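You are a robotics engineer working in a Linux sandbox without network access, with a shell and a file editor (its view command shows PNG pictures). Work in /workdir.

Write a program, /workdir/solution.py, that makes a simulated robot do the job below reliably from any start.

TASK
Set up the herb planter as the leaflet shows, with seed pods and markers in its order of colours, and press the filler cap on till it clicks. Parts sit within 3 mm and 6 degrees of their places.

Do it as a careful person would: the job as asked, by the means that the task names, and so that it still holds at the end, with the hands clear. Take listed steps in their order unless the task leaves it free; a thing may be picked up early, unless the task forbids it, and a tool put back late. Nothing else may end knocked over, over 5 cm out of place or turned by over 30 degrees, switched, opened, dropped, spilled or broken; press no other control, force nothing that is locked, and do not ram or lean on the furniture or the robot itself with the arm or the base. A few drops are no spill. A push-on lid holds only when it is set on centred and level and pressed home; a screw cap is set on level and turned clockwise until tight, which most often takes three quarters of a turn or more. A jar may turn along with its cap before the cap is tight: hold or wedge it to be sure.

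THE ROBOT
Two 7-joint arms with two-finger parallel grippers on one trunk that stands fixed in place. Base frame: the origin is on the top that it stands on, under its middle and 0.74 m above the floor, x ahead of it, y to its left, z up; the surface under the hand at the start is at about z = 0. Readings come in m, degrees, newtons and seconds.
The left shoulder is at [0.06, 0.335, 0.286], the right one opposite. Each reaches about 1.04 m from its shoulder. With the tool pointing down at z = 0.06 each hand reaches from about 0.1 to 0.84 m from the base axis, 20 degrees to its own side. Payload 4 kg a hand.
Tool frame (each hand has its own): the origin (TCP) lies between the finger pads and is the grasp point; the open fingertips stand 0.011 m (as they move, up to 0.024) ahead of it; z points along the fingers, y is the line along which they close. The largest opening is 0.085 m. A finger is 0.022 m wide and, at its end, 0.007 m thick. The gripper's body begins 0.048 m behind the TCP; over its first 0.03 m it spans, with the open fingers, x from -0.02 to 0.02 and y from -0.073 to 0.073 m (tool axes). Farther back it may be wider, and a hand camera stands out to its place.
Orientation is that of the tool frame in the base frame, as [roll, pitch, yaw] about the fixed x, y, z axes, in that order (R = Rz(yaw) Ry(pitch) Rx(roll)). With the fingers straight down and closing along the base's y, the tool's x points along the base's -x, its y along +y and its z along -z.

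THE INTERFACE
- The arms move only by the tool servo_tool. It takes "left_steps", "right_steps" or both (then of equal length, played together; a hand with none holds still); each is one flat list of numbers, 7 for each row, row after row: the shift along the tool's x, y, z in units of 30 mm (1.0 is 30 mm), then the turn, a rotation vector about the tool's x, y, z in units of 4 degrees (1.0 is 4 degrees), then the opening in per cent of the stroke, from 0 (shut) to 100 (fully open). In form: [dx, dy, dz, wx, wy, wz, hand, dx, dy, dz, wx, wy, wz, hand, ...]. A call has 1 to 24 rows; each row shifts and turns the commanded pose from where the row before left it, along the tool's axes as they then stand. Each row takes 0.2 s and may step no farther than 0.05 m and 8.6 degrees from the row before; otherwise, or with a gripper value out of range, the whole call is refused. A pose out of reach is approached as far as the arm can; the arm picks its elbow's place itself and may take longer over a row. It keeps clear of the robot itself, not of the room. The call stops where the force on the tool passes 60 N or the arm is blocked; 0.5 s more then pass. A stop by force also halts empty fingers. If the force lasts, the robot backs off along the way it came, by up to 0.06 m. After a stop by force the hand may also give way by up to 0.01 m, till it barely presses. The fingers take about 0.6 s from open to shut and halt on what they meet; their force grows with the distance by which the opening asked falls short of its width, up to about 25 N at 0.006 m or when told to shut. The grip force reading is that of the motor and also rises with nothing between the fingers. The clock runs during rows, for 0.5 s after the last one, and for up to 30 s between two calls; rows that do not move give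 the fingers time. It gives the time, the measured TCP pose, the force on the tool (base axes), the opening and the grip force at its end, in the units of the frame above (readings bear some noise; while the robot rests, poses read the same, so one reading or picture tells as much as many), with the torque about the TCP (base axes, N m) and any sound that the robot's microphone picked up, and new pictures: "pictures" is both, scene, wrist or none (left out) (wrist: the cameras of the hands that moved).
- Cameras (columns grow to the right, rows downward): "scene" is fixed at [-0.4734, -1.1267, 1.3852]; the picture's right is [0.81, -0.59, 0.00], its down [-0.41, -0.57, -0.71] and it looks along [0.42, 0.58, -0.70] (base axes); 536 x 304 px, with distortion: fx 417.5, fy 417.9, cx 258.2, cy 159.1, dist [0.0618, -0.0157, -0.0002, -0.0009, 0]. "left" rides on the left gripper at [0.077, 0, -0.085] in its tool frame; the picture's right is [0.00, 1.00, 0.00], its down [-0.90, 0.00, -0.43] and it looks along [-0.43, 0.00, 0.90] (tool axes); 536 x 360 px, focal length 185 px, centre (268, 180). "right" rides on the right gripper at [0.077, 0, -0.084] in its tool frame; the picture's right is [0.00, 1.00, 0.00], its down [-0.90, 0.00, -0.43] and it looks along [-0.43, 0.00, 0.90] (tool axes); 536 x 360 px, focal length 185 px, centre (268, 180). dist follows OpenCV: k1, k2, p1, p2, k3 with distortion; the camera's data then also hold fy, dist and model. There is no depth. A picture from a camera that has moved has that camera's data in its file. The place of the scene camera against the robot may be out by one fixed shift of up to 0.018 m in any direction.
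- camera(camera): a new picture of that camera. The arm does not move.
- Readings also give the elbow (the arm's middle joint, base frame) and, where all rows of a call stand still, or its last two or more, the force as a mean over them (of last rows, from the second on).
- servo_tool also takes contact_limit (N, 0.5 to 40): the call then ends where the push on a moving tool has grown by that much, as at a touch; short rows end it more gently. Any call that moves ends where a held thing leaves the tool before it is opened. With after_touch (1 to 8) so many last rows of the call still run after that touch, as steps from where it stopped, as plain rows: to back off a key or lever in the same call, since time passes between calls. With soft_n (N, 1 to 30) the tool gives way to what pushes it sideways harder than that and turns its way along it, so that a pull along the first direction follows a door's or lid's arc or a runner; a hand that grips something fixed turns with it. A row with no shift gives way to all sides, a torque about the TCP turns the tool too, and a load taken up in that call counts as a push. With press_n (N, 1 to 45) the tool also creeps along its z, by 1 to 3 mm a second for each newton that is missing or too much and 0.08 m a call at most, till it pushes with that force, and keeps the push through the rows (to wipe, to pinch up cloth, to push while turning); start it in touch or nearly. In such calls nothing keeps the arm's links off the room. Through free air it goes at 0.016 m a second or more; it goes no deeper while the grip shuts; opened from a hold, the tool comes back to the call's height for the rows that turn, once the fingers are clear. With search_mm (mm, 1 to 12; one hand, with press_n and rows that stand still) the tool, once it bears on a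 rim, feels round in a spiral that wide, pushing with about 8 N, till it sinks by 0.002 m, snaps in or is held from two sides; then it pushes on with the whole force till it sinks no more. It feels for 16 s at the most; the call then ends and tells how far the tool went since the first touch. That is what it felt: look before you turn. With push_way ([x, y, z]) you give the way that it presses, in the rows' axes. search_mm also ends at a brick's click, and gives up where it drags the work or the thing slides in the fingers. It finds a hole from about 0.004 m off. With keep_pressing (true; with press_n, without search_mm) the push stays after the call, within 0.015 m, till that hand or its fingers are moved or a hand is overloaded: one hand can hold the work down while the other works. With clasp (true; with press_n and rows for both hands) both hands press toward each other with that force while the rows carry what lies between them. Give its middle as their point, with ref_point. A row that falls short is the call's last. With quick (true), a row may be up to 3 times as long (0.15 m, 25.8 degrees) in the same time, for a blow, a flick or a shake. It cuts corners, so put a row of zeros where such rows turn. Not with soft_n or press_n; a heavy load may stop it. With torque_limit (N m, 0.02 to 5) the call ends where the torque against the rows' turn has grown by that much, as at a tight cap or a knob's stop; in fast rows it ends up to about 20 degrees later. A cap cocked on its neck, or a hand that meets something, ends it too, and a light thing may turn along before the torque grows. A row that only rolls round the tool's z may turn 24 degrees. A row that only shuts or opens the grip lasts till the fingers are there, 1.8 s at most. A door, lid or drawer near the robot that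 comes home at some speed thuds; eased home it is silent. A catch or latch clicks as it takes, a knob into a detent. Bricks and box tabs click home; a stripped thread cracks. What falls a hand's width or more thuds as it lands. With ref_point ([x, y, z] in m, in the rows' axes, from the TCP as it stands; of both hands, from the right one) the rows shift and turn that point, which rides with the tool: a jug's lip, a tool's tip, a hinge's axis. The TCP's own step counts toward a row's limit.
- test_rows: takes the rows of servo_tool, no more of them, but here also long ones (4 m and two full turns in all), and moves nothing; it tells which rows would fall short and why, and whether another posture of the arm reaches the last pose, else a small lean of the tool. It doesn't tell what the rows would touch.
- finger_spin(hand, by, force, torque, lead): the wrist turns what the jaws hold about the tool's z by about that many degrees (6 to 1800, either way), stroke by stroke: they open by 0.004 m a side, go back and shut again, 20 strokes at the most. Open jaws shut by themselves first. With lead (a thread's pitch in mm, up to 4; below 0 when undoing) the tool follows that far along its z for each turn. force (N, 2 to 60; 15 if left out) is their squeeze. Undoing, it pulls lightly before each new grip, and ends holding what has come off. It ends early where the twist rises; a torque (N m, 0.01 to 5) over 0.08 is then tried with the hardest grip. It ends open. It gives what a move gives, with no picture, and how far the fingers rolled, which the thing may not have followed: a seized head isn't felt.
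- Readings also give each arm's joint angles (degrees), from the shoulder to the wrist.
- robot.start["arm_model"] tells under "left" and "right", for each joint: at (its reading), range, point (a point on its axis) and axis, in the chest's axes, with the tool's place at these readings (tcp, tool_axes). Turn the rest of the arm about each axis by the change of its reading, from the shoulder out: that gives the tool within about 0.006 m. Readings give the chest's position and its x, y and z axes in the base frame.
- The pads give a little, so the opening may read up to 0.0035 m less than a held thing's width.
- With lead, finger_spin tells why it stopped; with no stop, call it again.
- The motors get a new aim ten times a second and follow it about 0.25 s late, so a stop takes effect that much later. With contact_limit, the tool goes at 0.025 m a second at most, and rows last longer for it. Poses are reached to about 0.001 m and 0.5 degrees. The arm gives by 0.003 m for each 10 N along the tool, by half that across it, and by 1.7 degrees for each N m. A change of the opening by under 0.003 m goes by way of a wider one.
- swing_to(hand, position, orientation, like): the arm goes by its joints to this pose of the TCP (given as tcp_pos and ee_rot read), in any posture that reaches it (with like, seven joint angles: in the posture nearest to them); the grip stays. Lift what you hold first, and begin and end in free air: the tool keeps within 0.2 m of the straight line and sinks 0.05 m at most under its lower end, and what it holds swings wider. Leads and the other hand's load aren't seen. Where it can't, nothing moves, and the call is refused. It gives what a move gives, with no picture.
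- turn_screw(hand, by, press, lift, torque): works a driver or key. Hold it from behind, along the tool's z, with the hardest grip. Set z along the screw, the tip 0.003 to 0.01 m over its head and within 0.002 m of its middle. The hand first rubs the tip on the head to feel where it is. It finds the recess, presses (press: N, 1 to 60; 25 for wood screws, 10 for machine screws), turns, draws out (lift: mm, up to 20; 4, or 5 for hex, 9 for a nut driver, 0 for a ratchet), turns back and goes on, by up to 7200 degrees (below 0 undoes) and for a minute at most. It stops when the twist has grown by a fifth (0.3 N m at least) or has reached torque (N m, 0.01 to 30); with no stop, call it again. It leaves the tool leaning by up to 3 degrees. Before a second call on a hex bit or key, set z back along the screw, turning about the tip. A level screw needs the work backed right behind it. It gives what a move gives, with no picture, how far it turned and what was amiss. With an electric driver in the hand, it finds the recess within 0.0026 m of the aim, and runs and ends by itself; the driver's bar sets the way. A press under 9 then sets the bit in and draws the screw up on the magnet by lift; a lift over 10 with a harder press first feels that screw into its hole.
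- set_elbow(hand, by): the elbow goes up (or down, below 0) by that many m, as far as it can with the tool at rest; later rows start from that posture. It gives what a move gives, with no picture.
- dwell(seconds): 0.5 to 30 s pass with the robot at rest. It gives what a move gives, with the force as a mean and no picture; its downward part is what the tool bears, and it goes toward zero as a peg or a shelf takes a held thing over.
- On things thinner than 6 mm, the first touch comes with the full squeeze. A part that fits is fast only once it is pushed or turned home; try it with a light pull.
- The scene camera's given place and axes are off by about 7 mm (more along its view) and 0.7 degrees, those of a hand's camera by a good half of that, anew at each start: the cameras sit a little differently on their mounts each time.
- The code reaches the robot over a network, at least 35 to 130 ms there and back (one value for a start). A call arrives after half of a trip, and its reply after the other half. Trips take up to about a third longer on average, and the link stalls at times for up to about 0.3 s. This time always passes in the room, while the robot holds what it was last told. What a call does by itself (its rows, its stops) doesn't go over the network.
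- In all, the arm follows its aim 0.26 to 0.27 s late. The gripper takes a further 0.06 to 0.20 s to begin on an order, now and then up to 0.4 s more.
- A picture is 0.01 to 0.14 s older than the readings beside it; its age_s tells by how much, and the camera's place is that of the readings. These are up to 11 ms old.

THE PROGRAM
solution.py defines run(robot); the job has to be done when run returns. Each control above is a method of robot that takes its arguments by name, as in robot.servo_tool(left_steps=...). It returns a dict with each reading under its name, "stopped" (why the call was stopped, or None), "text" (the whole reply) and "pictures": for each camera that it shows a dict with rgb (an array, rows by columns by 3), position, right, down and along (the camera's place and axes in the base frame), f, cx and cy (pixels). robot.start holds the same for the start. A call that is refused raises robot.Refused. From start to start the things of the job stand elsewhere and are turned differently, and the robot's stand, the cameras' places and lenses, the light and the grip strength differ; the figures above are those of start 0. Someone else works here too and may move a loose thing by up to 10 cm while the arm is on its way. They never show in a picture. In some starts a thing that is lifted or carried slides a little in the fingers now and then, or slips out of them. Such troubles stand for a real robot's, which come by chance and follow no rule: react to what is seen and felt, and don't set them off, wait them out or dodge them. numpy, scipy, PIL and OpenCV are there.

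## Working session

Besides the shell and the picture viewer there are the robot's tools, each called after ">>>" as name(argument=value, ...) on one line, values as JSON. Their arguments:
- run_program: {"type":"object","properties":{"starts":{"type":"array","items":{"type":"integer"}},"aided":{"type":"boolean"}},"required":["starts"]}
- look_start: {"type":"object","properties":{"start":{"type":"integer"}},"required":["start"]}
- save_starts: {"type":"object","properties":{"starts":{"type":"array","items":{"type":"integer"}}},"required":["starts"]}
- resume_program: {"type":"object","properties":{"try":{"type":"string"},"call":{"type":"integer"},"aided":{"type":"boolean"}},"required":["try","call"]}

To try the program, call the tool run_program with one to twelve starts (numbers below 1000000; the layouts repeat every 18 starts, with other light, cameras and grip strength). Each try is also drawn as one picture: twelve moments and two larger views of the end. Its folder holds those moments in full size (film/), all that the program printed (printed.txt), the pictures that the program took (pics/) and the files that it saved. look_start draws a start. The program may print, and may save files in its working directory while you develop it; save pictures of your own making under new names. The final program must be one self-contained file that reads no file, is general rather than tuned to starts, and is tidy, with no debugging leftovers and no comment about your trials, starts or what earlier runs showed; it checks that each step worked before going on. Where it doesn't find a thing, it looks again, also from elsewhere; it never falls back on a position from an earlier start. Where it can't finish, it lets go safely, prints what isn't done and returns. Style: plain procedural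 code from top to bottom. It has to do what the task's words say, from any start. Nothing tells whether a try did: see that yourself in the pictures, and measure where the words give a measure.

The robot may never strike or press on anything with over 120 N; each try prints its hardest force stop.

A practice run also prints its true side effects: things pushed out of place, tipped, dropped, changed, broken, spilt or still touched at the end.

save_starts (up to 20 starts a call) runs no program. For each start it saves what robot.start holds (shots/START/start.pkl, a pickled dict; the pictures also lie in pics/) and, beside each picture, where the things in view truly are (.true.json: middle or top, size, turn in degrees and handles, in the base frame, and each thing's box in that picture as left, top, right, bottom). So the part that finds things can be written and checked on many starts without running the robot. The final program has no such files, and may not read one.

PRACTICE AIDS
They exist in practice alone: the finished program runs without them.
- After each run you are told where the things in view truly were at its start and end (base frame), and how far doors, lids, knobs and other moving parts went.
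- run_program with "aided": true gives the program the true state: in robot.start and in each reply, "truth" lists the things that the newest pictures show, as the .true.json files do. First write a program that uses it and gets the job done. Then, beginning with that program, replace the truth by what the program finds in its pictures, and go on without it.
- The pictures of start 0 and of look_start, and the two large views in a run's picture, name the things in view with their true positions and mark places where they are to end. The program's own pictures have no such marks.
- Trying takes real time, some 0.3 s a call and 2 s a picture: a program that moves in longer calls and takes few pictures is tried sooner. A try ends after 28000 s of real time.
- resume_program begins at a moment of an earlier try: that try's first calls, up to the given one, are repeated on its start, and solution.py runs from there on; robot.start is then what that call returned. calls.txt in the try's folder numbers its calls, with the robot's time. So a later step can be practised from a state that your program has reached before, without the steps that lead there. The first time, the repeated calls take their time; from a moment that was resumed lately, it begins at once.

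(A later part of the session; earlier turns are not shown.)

```bash
cd /workdir && cat src/e_finding.py src/f_room.py
```

```text
# ---------------------------------------------------------------- finding things

TABLE = (np.array([-0.12, -0.9]), np.array([0.82, 0.9]))
# Hue, its leeway and the least saturation of each colour.
HUES = dict(red=(2, 13, 0.45), orange=(22, 9, 0.68), yellow=(50, 10, 0.62), green=(102, 33, 0.42),
            blue=(217, 20, 0.42), purple=(283, 30, 0.32), tank=(140, 55, 0.12), wood=(30, 16, 0.25))


def ramp(x, low, high):
    return np.clip((x - low) / (high - low), 0, 1)


def tone_map(rgb, tone):
    """How much each pixel looks like a tone, from 0 to 1."""
    hue, saturation, value = cv2.split(cv2.cvtColor(rgb, cv2.COLOR_RGB2HSV))
    if tone == 'black':
        return ramp(value, 75, 50) * ramp(value * saturation, 24, 14)
    if tone == 'white':
        return rgb[..., 2] / 255
    if tone == 'ink':
        grey = cv2.GaussianBlur(rgb.mean(2), (0, 0), 0.8)
        return 1 - (grey + 10) / (cv2.morphologyEx(grey, cv2.MORPH_CLOSE, np.ones((25, 25), np.uint8)) + 10)
    if tone == 'ring':
        ridge = cv2.morphologyEx(rgb[..., 2], cv2.MORPH_TOPHAT, np.ones((7, 7), np.uint8))
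        return ramp(ridge / (value + 20), 0.02, 0.16)
    centre, leeway, least = HUES[tone]
    return (ramp(abs((hue - centre + 180) % 360 - 180), leeway * 1.25, leeway * 0.75)
            * ramp(saturation, least - 0.06, least + 0.06) * ramp(value, 15, 35))


def toned(view, tone):
    if tone not in view:
        view[tone] = np.uint8(255 * np.clip(tone_map(np.float32(view['rgb']), tone), 0, 1))
    return view[tone]


def agreement(w, views, tone, points, sights=None):
    """How far the views that show these points (rows, columns, 3) agree that they have the tone."""
    total, weight = np.zeros((2,) + points.shape[:2], np.float32)
    for view, sight in zip(views, sights or itertools.repeat(1)):
        if np.any(sight):
            pixels = project(view, camera(w, view), points)
            shown = sample(view['free'], pixels) * sight
            total += sample(toned(view, tone), pixels) * shown / 255
            weight += shown
    return total / (weight + 0.3)


def grid(area, step, z):
    x, y = np.meshgrid(*[np.arange(a, b, step) for a, b in zip(*area)], indexing='ij')
    return np.float32(np.dstack([x, y, np.full_like(x, z)]))


def floor_at(w, points):
    """The height that loose parts rest on at these places: the table's, or the deck's once it is in the tank."""
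    deck = known(w, 'deck')
    if not deck or 'seat' not in deck:
        return np.zeros(points.shape[:-1])
    return (abs((points - deck['p']) @ deck['R'][:, :2]) < (0.146, 0.06)).all(-1) * (LEDGE + DECK_TOP) / 1000


def terrain(w, area, step, z):
    cells = grid(area, step, z)
    cells[..., 2] += floor_at(w, cells)
    return cells


def sights_of(w, views, area, step, z):
    """For each view, which cells of a grid it shows."""
    coarse, size = terrain(w, area, 0.015, z), grid(area, step, z).shape[1::-1]
    return [cv2.resize(np.float32(in_sight(w, view, coarse.reshape(-1, 3))).reshape(coarse.shape[:2]), size) for view in views]


def find_large(w, views, kind, area=TABLE):
    """The tank or the deck, by its shape from above."""
    plate = SHAPES[kind][0]
    z, (length, breadth) = plate['rings'][1, 0, 2], plate['rings'][1].max(0)[:2]
    floor = FLOORS[1] * 0.7 * (kind == 'deck')
    cells = grid(area, 0.004, z + floor)
    seen = agreement(w, views, plate['tone'], cells, sights_of(w, views, area, 0.004, z + floor))
    seen = np.pad(seen, 42, mode='edge')
    around, found = grid(([-0.168] * 2, [0.17] * 2), 0.004, 0), []
    for yaw in range(0, 180, 3):
        x, y, _ = (around @ turn(UP, yaw)).transpose(2, 0, 1)
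        outside = np.maximum(abs(x) - length, abs(y) - breadth)
        inside = outside < 0
        for hole_x, _, radius in np.array(HOLES.get(kind, [])[:4]) / 1000:
            inside &= np.hypot(x - hole_x, y) > radius
        counted = (outside < 0.008) if kind == 'deck' else (abs(outside) < 0.02)
        kernel = np.float32(counted * (inside - inside[counted].mean()))
        score = cv2.matchTemplate(seen, kernel, cv2.TM_CCORR) / (kernel ** 2).sum()
        best = np.unravel_index(score.argmax(), score.shape)
        found.append((score[best], yaw, np.r_[cells[best][:2], floor]))
    _, yaw, p = max(found, key=lambda each: each[0])
    trials = [new_thing(kind, p, turn(UP, yaw - half)) for half in ((0, 180) if kind == 'deck' else (180,))]
    for trial in trials:
        fit(w, [trial], views, (8, 6, 4, 3), give=(10, 10, 3, 2, 2, 5))
    return max(trials, key=lambda trial: trial['match'])


def views_of(w, views, point, count, but=()):
    """The nearest views that show a point."""
    near = sorted(views, key=lambda view: np.linalg.norm(camera(w, view)[0] - point))
    return list(itertools.islice((view for view in near if in_sight(w, view, point[None], but)[0]), count))


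def resting(kind, fallen):
    """The orientations in which a loose part can stand, or lie."""
    if fallen:
        return [turn(UP, yaw) @ turn([1, 0, 0], degrees) for degrees in LYING[kind] for yaw in range(0, 360, 30)
                ] + [turn([1, 0, 0], 180)]
    return [turn(UP, -yaw) for yaw in range(0, 1 if kind in ROUND else 180, 30)]


def floors_round(w, views, spot):
    """The heights that a part at a spot may rest on: the deck's, or the table's and a board's as far as they show."""
    if floor_at(w, spot):
        return np.array([floor_at(w, spot)])
    ring = np.r_[spot[:2], FLOORS[1]] + 0.03 * turn(UP, np.arange(0, 360, 15))[None, :, :, 0]
    wood = (agreement(w, views, 'wood', ring) > 0.35).mean()
    return np.array(FLOORS)[[wood < 0.9, wood > 0.1]]


def ground(w, thing, views):
    """Sets a part that all but rests on the table or a board exactly on it, and fits it again."""
    floors = FLOORS if thing['kind'] in ('deck', 'gauge') else floors_round(w, views, middle(thing))
    floor = min(floors, key=lambda z: abs(z - lowest(thing)))
    rest = min((0, *LYING.get(thing['kind'], ()), 180), key=lambda degrees: abs(degrees - tilt(thing)))
    if abs(lowest(thing) - floor) < 0.004 and abs(tilt(thing) - rest) < dict(deck=0, dome=5).get(thing['kind'], 9):
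        trial, centre = dict(thing), middle(thing)
        trial['R'] = turn(unit(np.cross(UP, thing['R'][:, 2])), rest - tilt(thing)) @ thing['R']
        trial['p'] = thing['p'] + centre - middle(trial)
        trial['p'][2] += floor - lowest(trial)
        fit(w, [trial], views, (2, 1.5), give=(5, 5, 0.01, 0.01, 0.01, 10), but=[thing])
        if trial['match'] > thing['match'] - 0.08:
            thing.update(trial)


def ring_layers(w, views, area, sights):
    """Cells, and how well each does as the middle of a dome's white ring: at its foot, on top, or on edge."""
    cells = np.array([terrain(w, area, 0.0025, z) for z in np.arange(0.004, 0.057, 0.004)])
    volume = np.array([agreement(w, views, 'ring', layer, sights) for layer in cells])
    z, x, y = np.meshgrid(np.arange(-6, 7) * 0.004, *[np.arange(-14, 15) * 0.0025] * 2, indexing='ij')
    offsets = np.stack([x, y, z], -1)

    def score(axis, level):
        along = offsets @ axis
        radius = np.linalg.norm(np.cross(offsets, axis), axis=-1) - 0.0227
        ring, beside = (np.exp(-(miss / 0.002) ** 2 - (along / 0.002) ** 2) for miss in (radius, abs(radius) - 0.007))
        kernel = np.float32(ring / ring.sum() - beside / beside.sum())
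        return sum(cv2.filter2D(volume[k], -1, kernel[k - level + 6]) for k in range(len(volume))
                   if abs(k - level) <= 6 * (axis[2] == 0))
    flat, on_edge = (0, 2, 8, 10), (5, 7)
    layers = [score(UP, level) for level in flat]
    layers += [np.max([score(axis, level) for axis in turn(UP, range(0, 180, 15))[:, :, 0]], 0) for level in on_edge]
    return cells[list(flat + on_edge)], np.array(layers)


def spots(w, views, tone, area, sights, taken):
    """Places at which the views agree on a tone, the clearest first; those on the `taken` solids are left out."""
    if tone == 'ring':
        cells, layers = ring_layers(w, views, area, sights)
    else:
        cells = np.array([terrain(w, area, 0.0025, z) for z in (0.008, 0.02, 0.038, 0.062)])
        layers = np.array([agreement(w, views, tone, layer, sights) for layer in cells])
    layers *= distance(taken, cells, 0.02) > 0.01
    if tone != 'ring':
        layers = ndimage.gaussian_filter(layers, (0, 5, 5) if tone == 'black' else (0, 1, 1))
    wide = ndimage.gaussian_filter(layers, (0, 3, 3)) * 0.3 * (tone != 'ring') + layers
    peaks = (wide == ndimage.maximum_filter(wide, (13, 15, 15))) & (layers > (0.14 if tone == 'ring' else 0.25))
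    log('spots', tone, np.round(np.sort(layers[peaks])[::-1], 2))  # DEV
    return np.float64(cells[peaks][np.argsort(-wide[peaks])][:12])


def centred(w, views, tone, spot, z):
    """The middle of the patch of a tone near a spot, at a height."""
    cells = grid((spot[:2] - 0.04, spot[:2] + 0.04), 0.002, z)
    seen = agreement(w, views, tone, cells) ** 3 + 1e-6
    for _ in range(3 * (tone != 'ring')):
        weight = seen * (np.linalg.norm((cells - spot)[..., :2], axis=2) < 0.026)
        spot = np.tensordot(weight, cells, 2) / (weight.sum() + 1e-9)
    return spot[:2]


def identify(w, views, spot, kinds, tone):
    """The part, of these kinds, whose outline fits best at a spot."""
    views, floor, trials, best = views_of(w, views, spot, 6), floor_at(w, spot), [], dict(sure=0)
    floors = floors_round(w, views, spot)
    for fallen in (False, True):
        for kind in kinds:
            for R in resting(kind, fallen):
                trial = new_thing(kind, np.zeros(3), R, tone if tone in COLOURS else None)
                mark = middle(trial) if kind == 'cup' else to_world(trial, SHAPES[kind][0]['centre'])
                z = floors.mean() - lowest(trial)
                if abs(z + mark[2] - spot[2]) < (0.018 if tone == 'ring' else 0.045):
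                    trial['p'] = np.r_[centred(w, views, tone, spot, z + mark[2]) - mark[:2], z]
                    fit(w, [trial], views[:3], (6, 4, 2), give=(6, 6, 3, 4, 4, 15))
                    trials.append(trial)
        for trial in sorted(trials, key=lambda trial: -trial['match'])[:4]:
            fit(w, [trial], views, (3, 2, 1.5, 1.5), give=(5, 5, 3, 6, 6, 10))
            possible = -0.006 - floor / 2 < lowest(trial) - floor < 0.016 + floor / 3
            trial['sure'] = possible * (trial['match'] - 0.12 * ramp(abs(lowest(trial) - floors).min(), 0.0015, 0.0045))
        best = max(trials + [best], key=lambda trial: trial.get('sure', 0))
        if best['sure'] > dict(ring=0.5, blue=1).get(tone, 0.75):
            break
    log('   spot', spot, floors, 'kind' in best and (name(best), round(float(best['sure']), 2), best['seen'], round(tilt(best))))  # DEV
    if best['sure'] < (0.42 if tone == 'ring' else 0.48):
        return None
    best['since'] = min(view['time'] for view in views)
    ground(w, best, views)
    return best


def missing(w):
    """Kind and colour of each small part that has not been found."""
    wanted = (list(itertools.product(('pod', 'marker'), COLOURS)) + [('cap', None), ('gauge', None)]
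              + [('cup', None), ('dome', None)] * 4)
    for thing in w['things']:
        if (thing['kind'], thing['colour']) in wanted:
            wanted.remove((thing['kind'], thing['colour']))
    return wanted


def fixtures(w):
    """The walls, the leaflet and the robot's own stands."""
    return w['room'][1:] + TRUNK + [column(w, hand) for hand in HANDS]


def find_parts(w, views, area):
    """Adds to the known things the missing parts that the views show within an area."""
    area = np.maximum(area[0], w['table'][0]), np.minimum(area[1], w['table'][1])
    sights, stands = sights_of(w, views, area, 0.0025, 0.03), TRUNK + [column(w, hand) for hand in HANDS] + w['leaflet']
    for tone in dict.fromkeys(colour or MARKS[kind] for kind, colour in missing(w)):
        colour, found = tone if tone in COLOURS else None, []
        kinds = [kind for kind, own in dict.fromkeys(missing(w)) if (own or MARKS[kind]) == tone]
        for spot in spots(w, views, tone, area, sights, stands + solids_of_all(alike(w, kinds[0], colour))):
            taken = [thing for thing in found if thing['sure'] > (0.58 if tone == 'ring' else 0.7)]
            if all(sum(thing['kind'] == kind for thing in taken) >= missing(w).count((kind, colour)) for kind in kinds):
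                break
            if distance(solids_of_all(w['things'] + taken), spot) > 0:
                found += filter(None, [identify(w, views, spot, kinds, tone)])
        for thing in sorted(found, key=lambda thing: -thing['sure']):
            inside = distance(solids_of_all(w['things']) + stands + w['room'][4:], crown(thing) / 2 + middle(thing) / 2) < 0.001
            if (thing['kind'], colour) in missing(w) and not inside:
                w['things'].append(thing)
# ---------------------------------------------------------------- the leaflet and the walls

# The printed sheet in mm from the middle of its lower edge: its size, the frame of the view from above, and the
# three rows of drawn parts (pods of step 6, finished planter, view from above) that give the order of colours.
TABLE_DEPTH = 0.78
SHEET, FRAME = (420, 300), ((19, 11), (183, 79))
SWATCHES = [[(-74, 152), (-59, 147), (-41, 140), (-26, 135)], [(-142, 72), (-122, 64), (-97, 55), (-77, 47)],
            [(38, 22), (76, 22), (124, 22), (162, 22)]]


def sheet_pose(tank, back, yaw, lean):
    axes = tank['R'] @ turn(UP, yaw) @ turn([1, 0, 0], 90 - lean)
    return to_world(tank, [0, back / 1000, 0]), axes


def flattened(w, views, p, R, step, image):
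    """What the views that face a sheet show on it: their pictures, and where each one counts."""
    points, pictures, counts = p + grid(([-0.3, -0.01], [0.3, 0.31]), step, 0) @ R.T, [], []
    for view in views:
        cam = camera(w, view)
        if unit(cam[0] - points.mean((0, 1))) @ R[:, 2] > 0.45:
            pixels = project(view, cam, points)
            pictures.append(sample(image(view), pixels))
            counts.append(sample(view['free'], pixels))
    return np.array(pictures), np.array(counts)


def find_leaflet(w, views, tank):
    """The leaflet's pose: the plane behind the tank on which the views agree, and the printed frame on it."""
    def discord(guess):
        ink, counts = flattened(w, views, *sheet_pose(tank, *guess), 0.006, lambda view: toned(view, 'ink'))
        if len(ink) < 2:
            return 0
        ink = (ink / 255 - 0.17) * counts
        squares = (ink ** 2).sum(0)
        return -(ink.sum(0) ** 2 - squares).sum() / ((squares * (counts.sum(0) - 1).clip(0)).sum() + 1)
    guess = min(itertools.product(range(110, 300, 8), (0,), (20, 30, 40)), key=discord)
    plane = minimize(discord, guess, method='Nelder-Mead', options=dict(
        initial_simplex=guess + np.vstack([np.zeros(3), np.diag([5, 3, 4])]), xatol=0.3, fatol=0.01))
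    if plane.fun > -0.45:
        return None
    p, R = sheet_pose(tank, *plane.x)
    ink, counts = flattened(w, views, p, R, 0.001, lambda view: toned(view, 'ink'))
    ink = np.float32((ink * counts).sum(0) / (counts.sum(0) + 0.01))
    frame = np.zeros(np.subtract(*FRAME[::-1]) + 13, np.float32)
    frame[5:-5, 5:-5], frame[8:-8, 8:-8] = 1, 0
    frame = cv2.GaussianBlur(frame, (0, 0), 1) - cv2.GaussianBlur(frame, (0, 0), 3)
    score = cv2.matchTemplate(ink[:, :130], frame, cv2.TM_CCORR)
    shift = np.array(np.unravel_index(score.argmax(), score.shape)) + 6 - (300, 10) - FRAME[0]
    return p + R[:, :2] @ shift / 1000, R


def read_order(w, views, p, R):
    """The colours from left to right as the leaflet shows them; None where it is too unclear."""
    pictures, counts = flattened(w, views, p, R, 0.001, lambda view: view['rgb'])
    sheet = np.log((pictures * counts[..., None]).sum(0) / (counts.sum(0)[..., None] + 0.01) + 15)
    sheet -= sheet.mean(2, keepdims=True)
    likeness = np.zeros((4, 4))
    for row in SWATCHES:
        for place, (u, v) in enumerate(np.add(row, (300, 10))):
            tint = sheet[u - 3:u + 4, v - 2:v + 3].mean((0, 1)) - np.median(sheet[u - 20:u + 21, v - 10:v + 21], (0, 1))
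            likeness[place] += unit(np.array(TINTS)) @ tint / (np.linalg.norm(tint) + 0.05)
    orders = sorted(itertools.permutations(range(4)), key=lambda order: -likeness[range(4), order].sum())
    best, second = (likeness[range(4), order].sum() for order in orders[:2])
    log('order', orders[0], best, second)  # DEV
    return [COLOURS[k] for k in orders[0]] if best > 5 and best - second > 1 else None


def find_bounds(w, views, tank):
    """The free table top: between the dark lines of the back wall, the left wall and the next bench."""
    x, y, _ = tank['p']
    area = np.array([0.0, y - 0.9]), np.array([x + 0.6, y + 0.9])
    cells = grid(area, 0.004, 0)
    sights = sights_of(w, views, area, 0.004, 0)
    ink, seen = agreement(w, views, 'ink', cells, sights), np.sum(sights, 0) > 0.8
    xs, ys = cells[:, 0, 0], cells[0, :, 1]

    def darkness_of(rows, counted):
        return np.array([np.percentile(row[keep], 33) if keep.sum() > 30 else 0 for row, keep in zip(rows, counted)])
    across = darkness_of(ink, seen & (abs(abs(ys - y) - 0.42) < 0.17)) * (xs > x + 0.22)
    along = darkness_of(ink.T, seen.T & (xs < x + 0.33))
    along -= ndimage.median_filter(along, 21)
    lines = [(xs, across), (ys, along * (ys > y + 0.45)), (ys, along * (ys < y - 0.45))]
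    log('bounds', [round(float(darkness.max()), 2) for _, darkness in lines])  # DEV
    return [float(places[darkness.argmax()]) if darkness.max() > 0.04 else None for places, darkness in lines]


def furnish(w, leaflet, bounds):
    """Enters the table, the walls, the next bench and the leaflet with its stand as things to keep clear of."""
    (p, R), (back, left, right), (across, high) = leaflet, bounds, np.divide(SHEET, 2000)
    w['table'] = np.array([back - TABLE_DEPTH, right]), np.array([back, left])
    w['sheet'] = leaflet
    w['leaflet'] = [(p + R @ [0, high, -0.004], R, np.array([across, high, 0.004]), 0.0)]
    w['room'] = [half_space([0, 0, 0], UP), half_space([back - 0.004, 0, 0], [-1, 0, 0]),
                 half_space([0, left - 0.004, 0], [0, -1, 0]),
                 (p + R @ [0, high, -0.1], R, np.array([across, high, 0.1]), 0.0),
                 (np.array([0.3, right - 0.53, 0.0]), np.eye(3), np.array([0.6, 0.5, 0.12]), 0.0)]




def flat_places(w, views):
    """Places on the table or on a board that are well clear of edges and of the holders of markers and gauge."""
    cells, sights = grid(w['table'], 0.01, 0), sights_of(w, views, w['table'], 0.01, 0.004)
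    wood, seen = agreement(w, views, 'wood', cells, sights) > 0.4, np.sum(sights, 0) > 0.5
    flat = ndimage.minimum_filter(wood & seen, 9) | ndimage.minimum_filter(~wood & seen, 9, mode='constant')
    cells[wood, 2] = FLOORS[1]
    holders = [rod(thing['p'] - 0.02 * UP, thing['p'] + 0.02 * UP, 0.03) for thing in w['things']
               if thing['kind'] in ('marker', 'gauge')]
    return np.float64(cells[::2, ::2][(flat & (distance(holders, cells) > 0.05))[::2, ::2]])
```

```bash
cd /workdir && cat src/g_looking.py src/h_planning.py
```

```text
# ---------------------------------------------------------------- looking round

def ring_pose(w, hand, bearing, radius, z, lean=0, roll=180):
    """Tool poses given by their bearing and distance from the shoulder."""
    radius, z = np.asarray(radius)[..., None], np.asarray(z)[..., None]
    p = w['arm'][hand]['shoulder'] * [1, 1, 0] + turn(UP, bearing)[..., 0] * radius + UP * z
    return p, pointing_down(np.add(bearing, roll), lean)


def free_poses(w, hand, room, *choices):
    """Those of all the ring poses made from these choices that the hand can take with room to spare."""
    p, R = ring_pose(w, hand, *np.transpose(list(itertools.product(*choices))))
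    keep = ease(w, hand, p, R) > 6
    p, R, solids = p[keep], R[keep], obstacles(w, hand, parked=True) + [half_space(UP * CRUISE, UP)]
    keep = clearance(w, hand, p, R, OPEN, solids) > room
    return p[keep], R[keep]


def choose_parking(w):
    """For each hand, a pose as far out to its own side as the room allows."""
    bearings = dict(left=range(55, -30, -5), right=range(-55, 30, 5))
    poses = {hand: free_poses(w, hand, 0.02, bearings[hand], [0.33], [0.34]) for hand in HANDS}
    w['park'] = {hand: (p[0], R[0]) if len(p) else pose(w, hand) for hand, (p, R) in poses.items()}


def park(w, hand):
    """Takes a hand out of the other's way; tells whether it got there."""
    return not w['park'] or is_at(w, hand, *w['park'][hand]) or travel(w, hand, *w['park'][hand])


def sight_lines(view, cam, points):
    """The directions from points to one or more cameras, and what each look is worth (0 to 1)."""
    rays = cam[0] - points
    shown = sample(view['free'], project(view, cam, points).reshape(-1, len(points), 2)).reshape(rays.shape[:-1])
    return unit(rays), shown * ramp(np.linalg.norm(rays, axis=-1), 0.5, 0.22) * ramp(unit(rays)[..., 2], 0.35, 0.6)


def survey(w, points, wanted, views=(), hands=HANDS, most=10):
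    """Takes pictures till each point has been seen well `wanted` times, from different sides; gives the views."""
    views, need, earlier = list(views), np.full(len(points), float(wanted)), []

    def worth(directions, quality):
        for old, old_quality in earlier:
            quality = quality * (1 - old_quality * ramp(dot(directions, old), 0.88, 0.99))
        return np.minimum(quality, need)

    def count(view):
        directions, quality = sight_lines(view, camera(w, view), points)
        inside = [thing for thing in w['things'] if distance(solids_of(thing), points).max() < 0.004]
        need[:] -= worth(directions, quality * (0.2 + 0.8 * in_sight(w, view, points, inside)))
        earlier.append((directions, quality))
    for view in views:
        count(view)
    for hand in sorted(hands, key=lambda hand: abs(w['arm'][hand]['shoulder'][1] - points[:, 1].mean())):
        if hand in w['held'] or need.mean() < 0.05:
            continue
        p, R = free_poses(w, hand, 0.02, range(-100, 101, 15), (0.22, 0.31, 0.41, 0.52), (0.18, 0.27), (-25, 0, 25),
                          (75, 125, 180, 235, 285))
        lens = dict(next(view for view in w['views'] if view['hand'] == hand), tool=pose(w, hand), gap=OPEN)
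        lens['free'] = finger_mask(w, lens)
        places, axes = camera(w, dict(lens, tool=(p, R)))
        lines, fresh = sight_lines(lens, (places[:, None], axes), points), np.ones(len(p))
        for _ in range(most):
            gain, here = worth(*lines).sum(1) * fresh, pose(w, hand)
            if gain.max(initial=0) < 0.3 + 0.03 * len(points):
                break
            best = np.argmax(gain / (1 + np.linalg.norm(p - here[0], axis=1) + angle(R[..., 0], here[1][:, 0]) / 300))
            fresh[best], w['gap'][hand] = 0, OPEN
            if park(w, other(hand)) and travel(w, hand, p[best], R[best]):
                views.append(look(w, hand))
                count(views[-1])
    log('survey', len(points), 'views', len(views), 'need', need.mean())  # DEV
    return views


def table_points(w, area):
    area = np.maximum(area[0], w['table'][0]), np.minimum(area[1], w['table'][1])
    points = terrain(w, area, 0.045, 0.03).reshape(-1, 3)
    return np.float64(points[distance(w['room'][1:] + TRUNK + [column(w, hand) for hand in HANDS], points) > 0.015])


def first_look(w):
    """From high up, finds the tank, the leaflet and the walls; tells whether all of them were found."""
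    w['room'] = [half_space(UP * CRUISE, UP), half_space([0.62, 0, 0], [-1, 0, 0]),
                 half_space([0, max(0.45, pose(w, 'left')[0][1] + 0.09), 0], [0, -1, 0])]
    w['views'] = [make_view(w, hand, w['robot'].start) for hand in HANDS]
    rounds = [[(42, 0.46, 0.3, 35, 318), (20, 0.37, 0.3, 30, 310), (50, 0.4, 0.32, -25), (15, 0.4, 0.32, -25),
               (-25, 0.4, 0.32, -25), (-50, 0.28, 0.28), (-10, 0.28, 0.28), (35, 0.28, 0.28), (70, 0.28, 0.28)],
              [(60, 0.5, 0.33, -25), (55, 0.42, 0.3, 30, 300), (35, 0.42, 0.33, -25), (0, 0.42, 0.33, -25)]]
    for poses in rounds:
        for ring in poses:
            if travel(w, 'right', *ring_pose(w, 'right', *ring)):
                look(w, 'right')
        w['things'] = []
        tank = find_large(w, w['views'], 'tank')
        w['things'] = [tank]
        calibrate(w, [tank], w['views'])
        leaflet, bounds = find_leaflet(w, w['views'], tank), find_bounds(w, w['views'], tank)
        if tank['match'] > 0.6 and leaflet and None not in bounds:
            furnish(w, leaflet, bounds)
            choose_parking(w)
            return True
    return False


def level(thing, z):
    thing['p'], thing['R'] = np.r_[middle(thing)[:2], z], turn(unit(np.cross(thing['R'][:, 2], UP)), tilt(thing)) @ thing['R']


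def calibrate(w, things, views):
    """Fits the large parts together with the places of the cameras on the hands."""
    fit(w, things, views, (8, 6, 5, 4, 3, 2, 1.5, 1.5), give=(10, 10, 3, 2, 2, 5), mounts=True)
    level(known(w, 'tank'), 0)
    for view in w['views']:
        view['free'] = finger_mask(w, view)
    log('calibrate', [(t['kind'], np.round(t['p'], 4).tolist(), round(tilt(t), 1), round(float(t['match']), 2)) for t in things], *[np.round(m * 1000, 1) for m in w['mount'].values()])  # DEV


def colour_order(w):
    """Reads the order of colours from the leaflet, from closer up where it is unclear."""
    p, R = w['sheet']
    for wanted in (2, 4, 0):
        order = read_order(w, w['views'], p, R)
        if order or not wanted:
            return order
        survey(w, p + np.c_[np.concatenate(SWATCHES), np.full(12, 5)] @ R.T / 1000, wanted, most=wanted)


def points_on(thing):
    return to_world(thing, SHAPES[thing['kind']][0]['rings'][1, ::8] * [0.8, 0.8, 1])


def find_deck(w, views):
    deck = find_large(w, views, 'deck', w['table'])
    fit(w, [deck], views, give=(3, 3, 3, 2, 2, 2))
    deck['since'] = min(view['time'] for view in views)
    w['things'] += [deck] * int(deck['match'] > 0.55)


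def take_stock(w):
    """Looks over the whole table, calibrates both hand cameras on tank and deck, and finds the parts."""
    tank = known(w, 'tank')
    survey(w, table_points(w, w['table']), 2.2, w['views'])
    for hand in HANDS:
        survey(w, points_on(tank), 3, [view for view in w['views'] if view['hand'] == hand], [hand], 4)
    calibrate(w, [tank], w['views'])
    find_deck(w, w['views'])
    calibrate(w, w['things'], w['views'])
    find_parts(w, w['views'], w['table'])
    w['flat'] = flat_places(w, w['views'])
    audit(w)  # DEV


def search(w, near=None, views=()):
    """Looks for the missing parts: round a place first, then all over the table."""
    reach = 0.15 if known(w, 'deck') else 0.26
    for area in [w['table']] if near is None else [(near[:2] - reach, near[:2] + reach), w['table']]:
        if known(w, 'deck') and not missing(w):
            return
        views = survey(w, table_points(w, area), 2.2, views)
        if views and not known(w, 'deck'):
            find_deck(w, views)
        if views:
            find_parts(w, views, area)
        audit(w)  # DEV


def refit(w, thing, views, give=(3, 3, 1, 1, 1, 3)):
    """A copy of a thing, fitted to these views; None if they don't show it near its place."""
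    trial = dict(thing)
    fit(w, [trial], views, (5, 3, 2, 1.5), give=give, but=[thing])
    thing['seen'] = trial['seen']
    log('   refit', name(thing), len(views), 'match %.2f %d' % (trial['match'], trial['seen']), np.round((middle(trial) - middle(thing)) * 1000, 1), 'tilt %.0f' % tilt(trial)) if trial['match'] < 0.6 or len(views) > 1 or 'seat' in thing else 0  # DEV
    near = np.linalg.norm(middle(trial) - middle(thing)) < 0.008
    return trial if near and trial['match'] > (0.35 if thing['kind'] == 'dome' else 0.45) else None


def look_again(w, things):
    """Takes a closer look at parts that seem to have moved, and searches for those that have."""
    now = w['read']['t']
    views = survey(w, np.concatenate([points_on(thing) for thing in things]), 2, most=3)
    gone = []
    for thing in things:
        found = refit(w, thing, views_of(w, views, middle(thing), 4, [thing]), (4, 4, 3, 5, 5, 5))
        if found and found['match'] > 0.5:
            thing.update(found, since=now)
            ground(w, thing, views)
        else:
            gone.append(thing)
            log('GONE', name(thing), thing['p'])  # DEV
    for thing in gone:
        forget(w, thing)
    if gone:
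        search(w, gone[0]['p'], views)


def check_parts(w, view, target):
    """Fits the target anew in a view; gives the parts near it, itself included, that aren't where they were."""
    doubtful = []
    for thing in w['things']:
        if thing['kind'] == 'tank' or 'seat' in thing or np.linalg.norm(thing['p'] - target['p']) > 0.2:
            continue
        found = refit(w, thing, [view])
        clear = thing['seen'] > 25 and np.linalg.norm(camera(w, view)[0] - thing['p']) < 0.32
        if not found and (clear or thing is target):
            doubtful.append(thing)
            log('DOUBT', name(thing), thing['p'])  # DEV
        elif thing is target:
            if np.linalg.norm(middle(found) - middle(thing)) > 0.003:
                thing['since'] = view['time']
            recent = [each for each in w['views'] if each['time'] >= thing['since']]
            views = views_of(w, recent, middle(thing), 4, [thing]) or [view]
            thing.update(p=found['p'], R=found['R'])
            fit(w, [thing], views, (2, 1.5), give=(3, 3, 2, 2, 2, 3))
            ground(w, thing, views)
    return doubtful
# ---------------------------------------------------------------- planning

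# Angles between the fingers and a part's axis: 0 takes it from its top, 90 from the side, 180 from its foot.
LEANS = (0, 10, 20, 30, 40, 45, 50, 60, 70, 80, 90, 100, 110, 120, 135, 150)
FULL_MARKS = 1.7


def seat_pose(base, kind, column_x):
    """Where a part's foot and axes are to end on its base: the tank for the deck, the deck for the others."""
    x, y, z, _ = SEATS[kind]
    return to_world(base, np.divide([column_x if x is None else x, y, z], 1000)), base['R'].copy()


def base_of(w, kind):
    return known(w, 'tank' if kind == 'deck' else 'deck')


def seated(w, kind):
    return [thing for thing in w['things'] if thing['kind'] == kind and 'seat' in thing]


def open_seats(w, thing):
    """The seats that are free for a part: column, foot and axes."""
    kind = thing['kind']
    columns = [COLUMNS[w['order'].index(thing['colour'])]] if thing['colour'] else COLUMNS[:STEPS[kind]]
    taken = [each['seat'] for each in seated(w, kind)]
    return [(x, *seat_pose(base_of(w, kind), kind, x)) for x in columns if x not in taken]


def laid(thing, place, R):
    """A copy of a part that rests at a place with these axes."""
    trial = dict(thing, p=np.zeros(3), R=R)
    trial['p'] = place - np.r_[middle(trial)[:2], lowest(trial)]
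    return trial


def hold_for(kind, spin, lean, across, lying):
    """A part's foot and axes in the tool frame, for fingers that are spun about its axis and lean against it.

    The pads' deepest corner stays short of the part's limit, and off its axis by so much that the pads get a long
    hold and, where the part lies before or after, keep off the table.
    """
    low, top, inverted = GRIPS[kind][1] / 1000, corners(kind)[:, 2].max(), abs(lean) > 90
    side, slope = 1 if lean >= 0 else -1, 180 - abs(lean) if inverted else abs(lean)
    off = max(0.011 * (1 - slope / 45), -0.006)
    if lying:
        part = laid(new_thing(kind, np.zeros(3), np.eye(3)), np.zeros(3), turn([1, 0, 0], LYING[kind]))
        off = max(off, 0.022 * np.cos(np.radians(slope)) - to_world(part, UP * top)[2] + 0.0012)
        low = min(low, top - 0.007 - max(off, 0) * np.tan(np.radians(min(slope, 80))))
    R = pointing_down(spin, side * slope)
    corner = -side * turn(UP, spin)[:, 0] * off + UP * (0.004 if inverted else low)
    foot = R.T @ (R @ [side * 0.011, 0, fingertip(across)] - corner)
    return (foot + R[2] * top, R.T @ turn([1, 0, 0], 180)) if inverted else (foot, R.T)


def tool_pose(p, R, hold):
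    """The tool's pose with the held part at (p, R); R may be a stack."""
    axes = R @ hold[1].T
    return p - axes @ hold[0], axes


def lifted(p, R, gap, load=None, least=0.02):
    """The poses straight above at which the hand and its load are at cruising height."""
    points = hand_points(gap)[0] if load is None else np.vstack([hand_points(gap)[0], load])
    return p + UP * np.maximum(CRUISE + 0.014 - p[..., 2] - (R[..., 2, :] @ points.T).min(-1), least)[..., None]


def slant_cost(degrees):
    return abs(degrees) / 140 + 0.7 * ramp(abs(degrees), 40, 65)


def rate(w, hand, p, R, gaps, solids, load):
    """How good tool poses are to go straight down to and up from; minus infinity where they won't do."""
    top, slant = lifted(p, R, gaps[0], load), angle(R[..., 2], -UP)
    slack = np.minimum(ease(w, hand, p, R), ease(w, hand, top, R))
    room = np.where((slack > 0) & (slant < 70), 0.008, 0)
    for at, gap, carried in ((p, gaps[1], None), (p, gaps[0], None), (p + UP * 0.012, gaps[1], None),
                             (p + UP * 0.036, gaps[1], None), (top, gaps[1], load)):
        some = room > 0.0004
        if some.any():
            room[some] = np.minimum(room[some], clearance(w, hand, at[some], R[some], gap, solids, carried))
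    score = np.where(room > 0.0004, np.sqrt(ramp(room, 0, 0.008)) + 0.7 * ramp(slack, 0, 20), -np.inf)
    for failed_hand, failed_p, failed_R in w['failed']:
        alike = (np.linalg.norm(p - failed_p, axis=1) < 0.02) & (angle(R[..., 0], failed_R[:, 0]) < 25)
        score -= 1.0 * alike * (failed_hand == hand)
    return score - slant_cost(slant) - 2 * abs(R[:, 2, 1])


def best_setting(w, hand, thing, hold, across, p, R):
    """The best way to set a held part down at (p, R), or so that it looks the same: its score and the part's axes."""
    spins = np.arange(0, 360, 15 if thing['kind'] in ROUND else 180 if thing['kind'] == 'marker' else 360)
    axes = R @ turn(UP, spins)
    score = rate(w, hand, *tool_pose(p, axes, hold), (across, across + 0.008), obstacles(w, hand, thing, True),
                 points_in_hand(thing['kind'], hold)) - 0.5 * (spins > 0) * (thing['kind'] == 'marker')
    return score.max(), axes[score.argmax()]


def grasps(w, thing, hand, lean, lying):
    """Yields the ways in which a hand can pick a part up at this lean: the best spin for each opening."""
    kind = thing['kind']
    across = GRIPS[kind][0] / 1000 if abs(lean) <= 90 else 2 * corners(kind)[:, 0].max() - 0.0005
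    sides = dict(deck=[(90, across, 0), (270, across, 0)],
                 marker=[(0, across, 0), (180, across, 0), (90, 0.0315, 0.4), (270, 0.0315, 0.4)]).get(kind, [(0, across, 0)])
    axes = thing['R'] @ turn(UP, np.arange(0, 360, 15 if kind in ROUND else 360))
    solids = obstacles(w, hand, thing, True) + [half_space(UP * max(0, lowest(thing) - 0.0005), UP)]
    for spin, across, cost in sides:
        hold = hold_for(kind, spin, lean, across, lying)
        p, R = tool_pose(thing['p'], axes, hold)
        for spare, narrow in ((0.026, 0), (0.012, 0.3)):
            gap = min(across + spare, OPEN)
            score = rate(w, hand, p, R, (across, gap), solids, points_in_hand(kind, hold)) - cost - narrow
            if score.max() > -np.inf:
                yield dict(score=score.max(), hand=hand, thing=thing, hold=hold, across=across, gap=gap,
                           spin=thing['R'].T @ axes[score.argmax()], lean=lean)
            if score.max() > 1.3 - cost - slant_cost(tilt(thing) - abs(lean)):
                break


def plan_move(w, tasks):
    """The best grasp for one of the tasks, each a part and its goals (column, foot, axes); 'total' is its score."""
    options, best = [], dict(total=-np.inf)
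    for lean, (thing, goals) in itertools.product(LEANS, tasks):
        tilts = np.array([tilt(thing), angle(goals[0][2][:, 2], UP)])
        if abs(tilts - lean).max() < 68:
            options += [(slant_cost(tilts - lean), hand, signed, thing, goals, (abs(tilts - 90) < 45).any())
                        for hand in HANDS for signed in dict.fromkeys((lean, -lean))]
    options.sort(key=lambda option: option[0].sum() + 0.05 * is_at(w, option[1], *w['park'][option[1]]))
    for costs, hand, lean, thing, goals, lying in options:
        if best['total'] > 2 * FULL_MARKS - 0.25 - costs.sum():
            break
        for grasp in grasps(w, thing, hand, lean, lying and thing['kind'] in LYING):
            for goal in goals:
                if grasp['score'] + FULL_MARKS - costs[1] > best['total'] + 0.15:
                    total = grasp['score'] + best_setting(w, hand, thing, grasp['hold'], grasp['across'], *goal[1:])[0]
                    if total > best['total']:
                        best = dict(grasp, total=total, goal=goal)
    return best


def neighbours(w, thing):
    others = [solid for each in w['things'] if each is not thing for solid in solids_of(each)]
    return others + w['room'][1:] + TRUNK + [column(w, hand) for hand in HANDS]


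def free_places(w, thing):
    """A few flat places with room round them at a handy distance from a shoulder, and that shoulder's bearing."""
    room, places = distance(neighbours(w, thing), w['flat'] + 0.02 * UP, 0.3), []
    for hand in HANDS:
        out = (w['flat'] - w['arm'][hand]['shoulder'])[:, :2]
        score = np.where(room > 0.05, np.minimum(room, 0.14) - 0.4 * abs(np.linalg.norm(out, axis=1) - 0.42), -np.inf)
        for _ in range(3):
            if score.max(initial=-np.inf) > -np.inf:
                best = score.argmax()
                places.append((score[best], w['flat'][best], np.degrees(np.arctan2(*out[best, ::-1]))))
                score[np.linalg.norm(w['flat'] - w['flat'][best], axis=1) < 0.1] = -np.inf
    return [place[1:] for place in sorted(places, key=lambda place: -place[0])]


def stopovers(w, thing, lying):
    """Copies of a part that stand or lie at free places. Markers and gauge don't stand without their holders."""
    kind = thing['kind']
    if kind == 'deck' if lying else kind in ('marker', 'gauge'):
        return []
    yaws = (-90, -45, -135, 0, 180) if lying else (0,) if kind in ROUND else (0, 90, 180, 270)
    stops = [laid(thing, place, turn(UP, bearing + yaw) @ turn([1, 0, 0], LYING[kind] if lying else 0))
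             for place, bearing in free_places(w, thing) for yaw in yaws]
    return [stop for stop in stops if distance(neighbours(w, thing), points_in_hand(kind, (stop['p'], stop['R']))).min() > 0.015]


def plan_step(w, things):
    """The next move for one of these parts: to its seat, or to a stopover from which the seat is easier to reach."""
    best = plan_move(w, [(thing, open_seats(w, thing)) for thing in things])
    worth = best['total']
    for lying, thing in itertools.product((False, True), things):
        for stop in stopovers(w, thing, lying) if worth < (1.1 if lying else 1.6) else []:
            first = plan_move(w, [(thing, [(None, stop['p'], stop['R'])])])
            value = first['total'] - 0.3 - 0.4 * lying - 0.3 * thing.get('moves', 0)
            if value > worth:
                onward = [open_seats(w, thing)]
                if lying and thing['kind'] not in ('marker', 'gauge'):
                    onward.append([(None, np.r_[middle(stop)[:2], lowest(stop)], np.eye(3))])
                second = plan_move(w, [(stop, goals) for goals in onward])['total']
                value = -np.logaddexp(-4 * value, -4 * second) / 4
            if value > worth:
                best, worth = first, value
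            if worth > (1.3 if lying else 1.6):
                break
    return best if 'goal' in best else None
```

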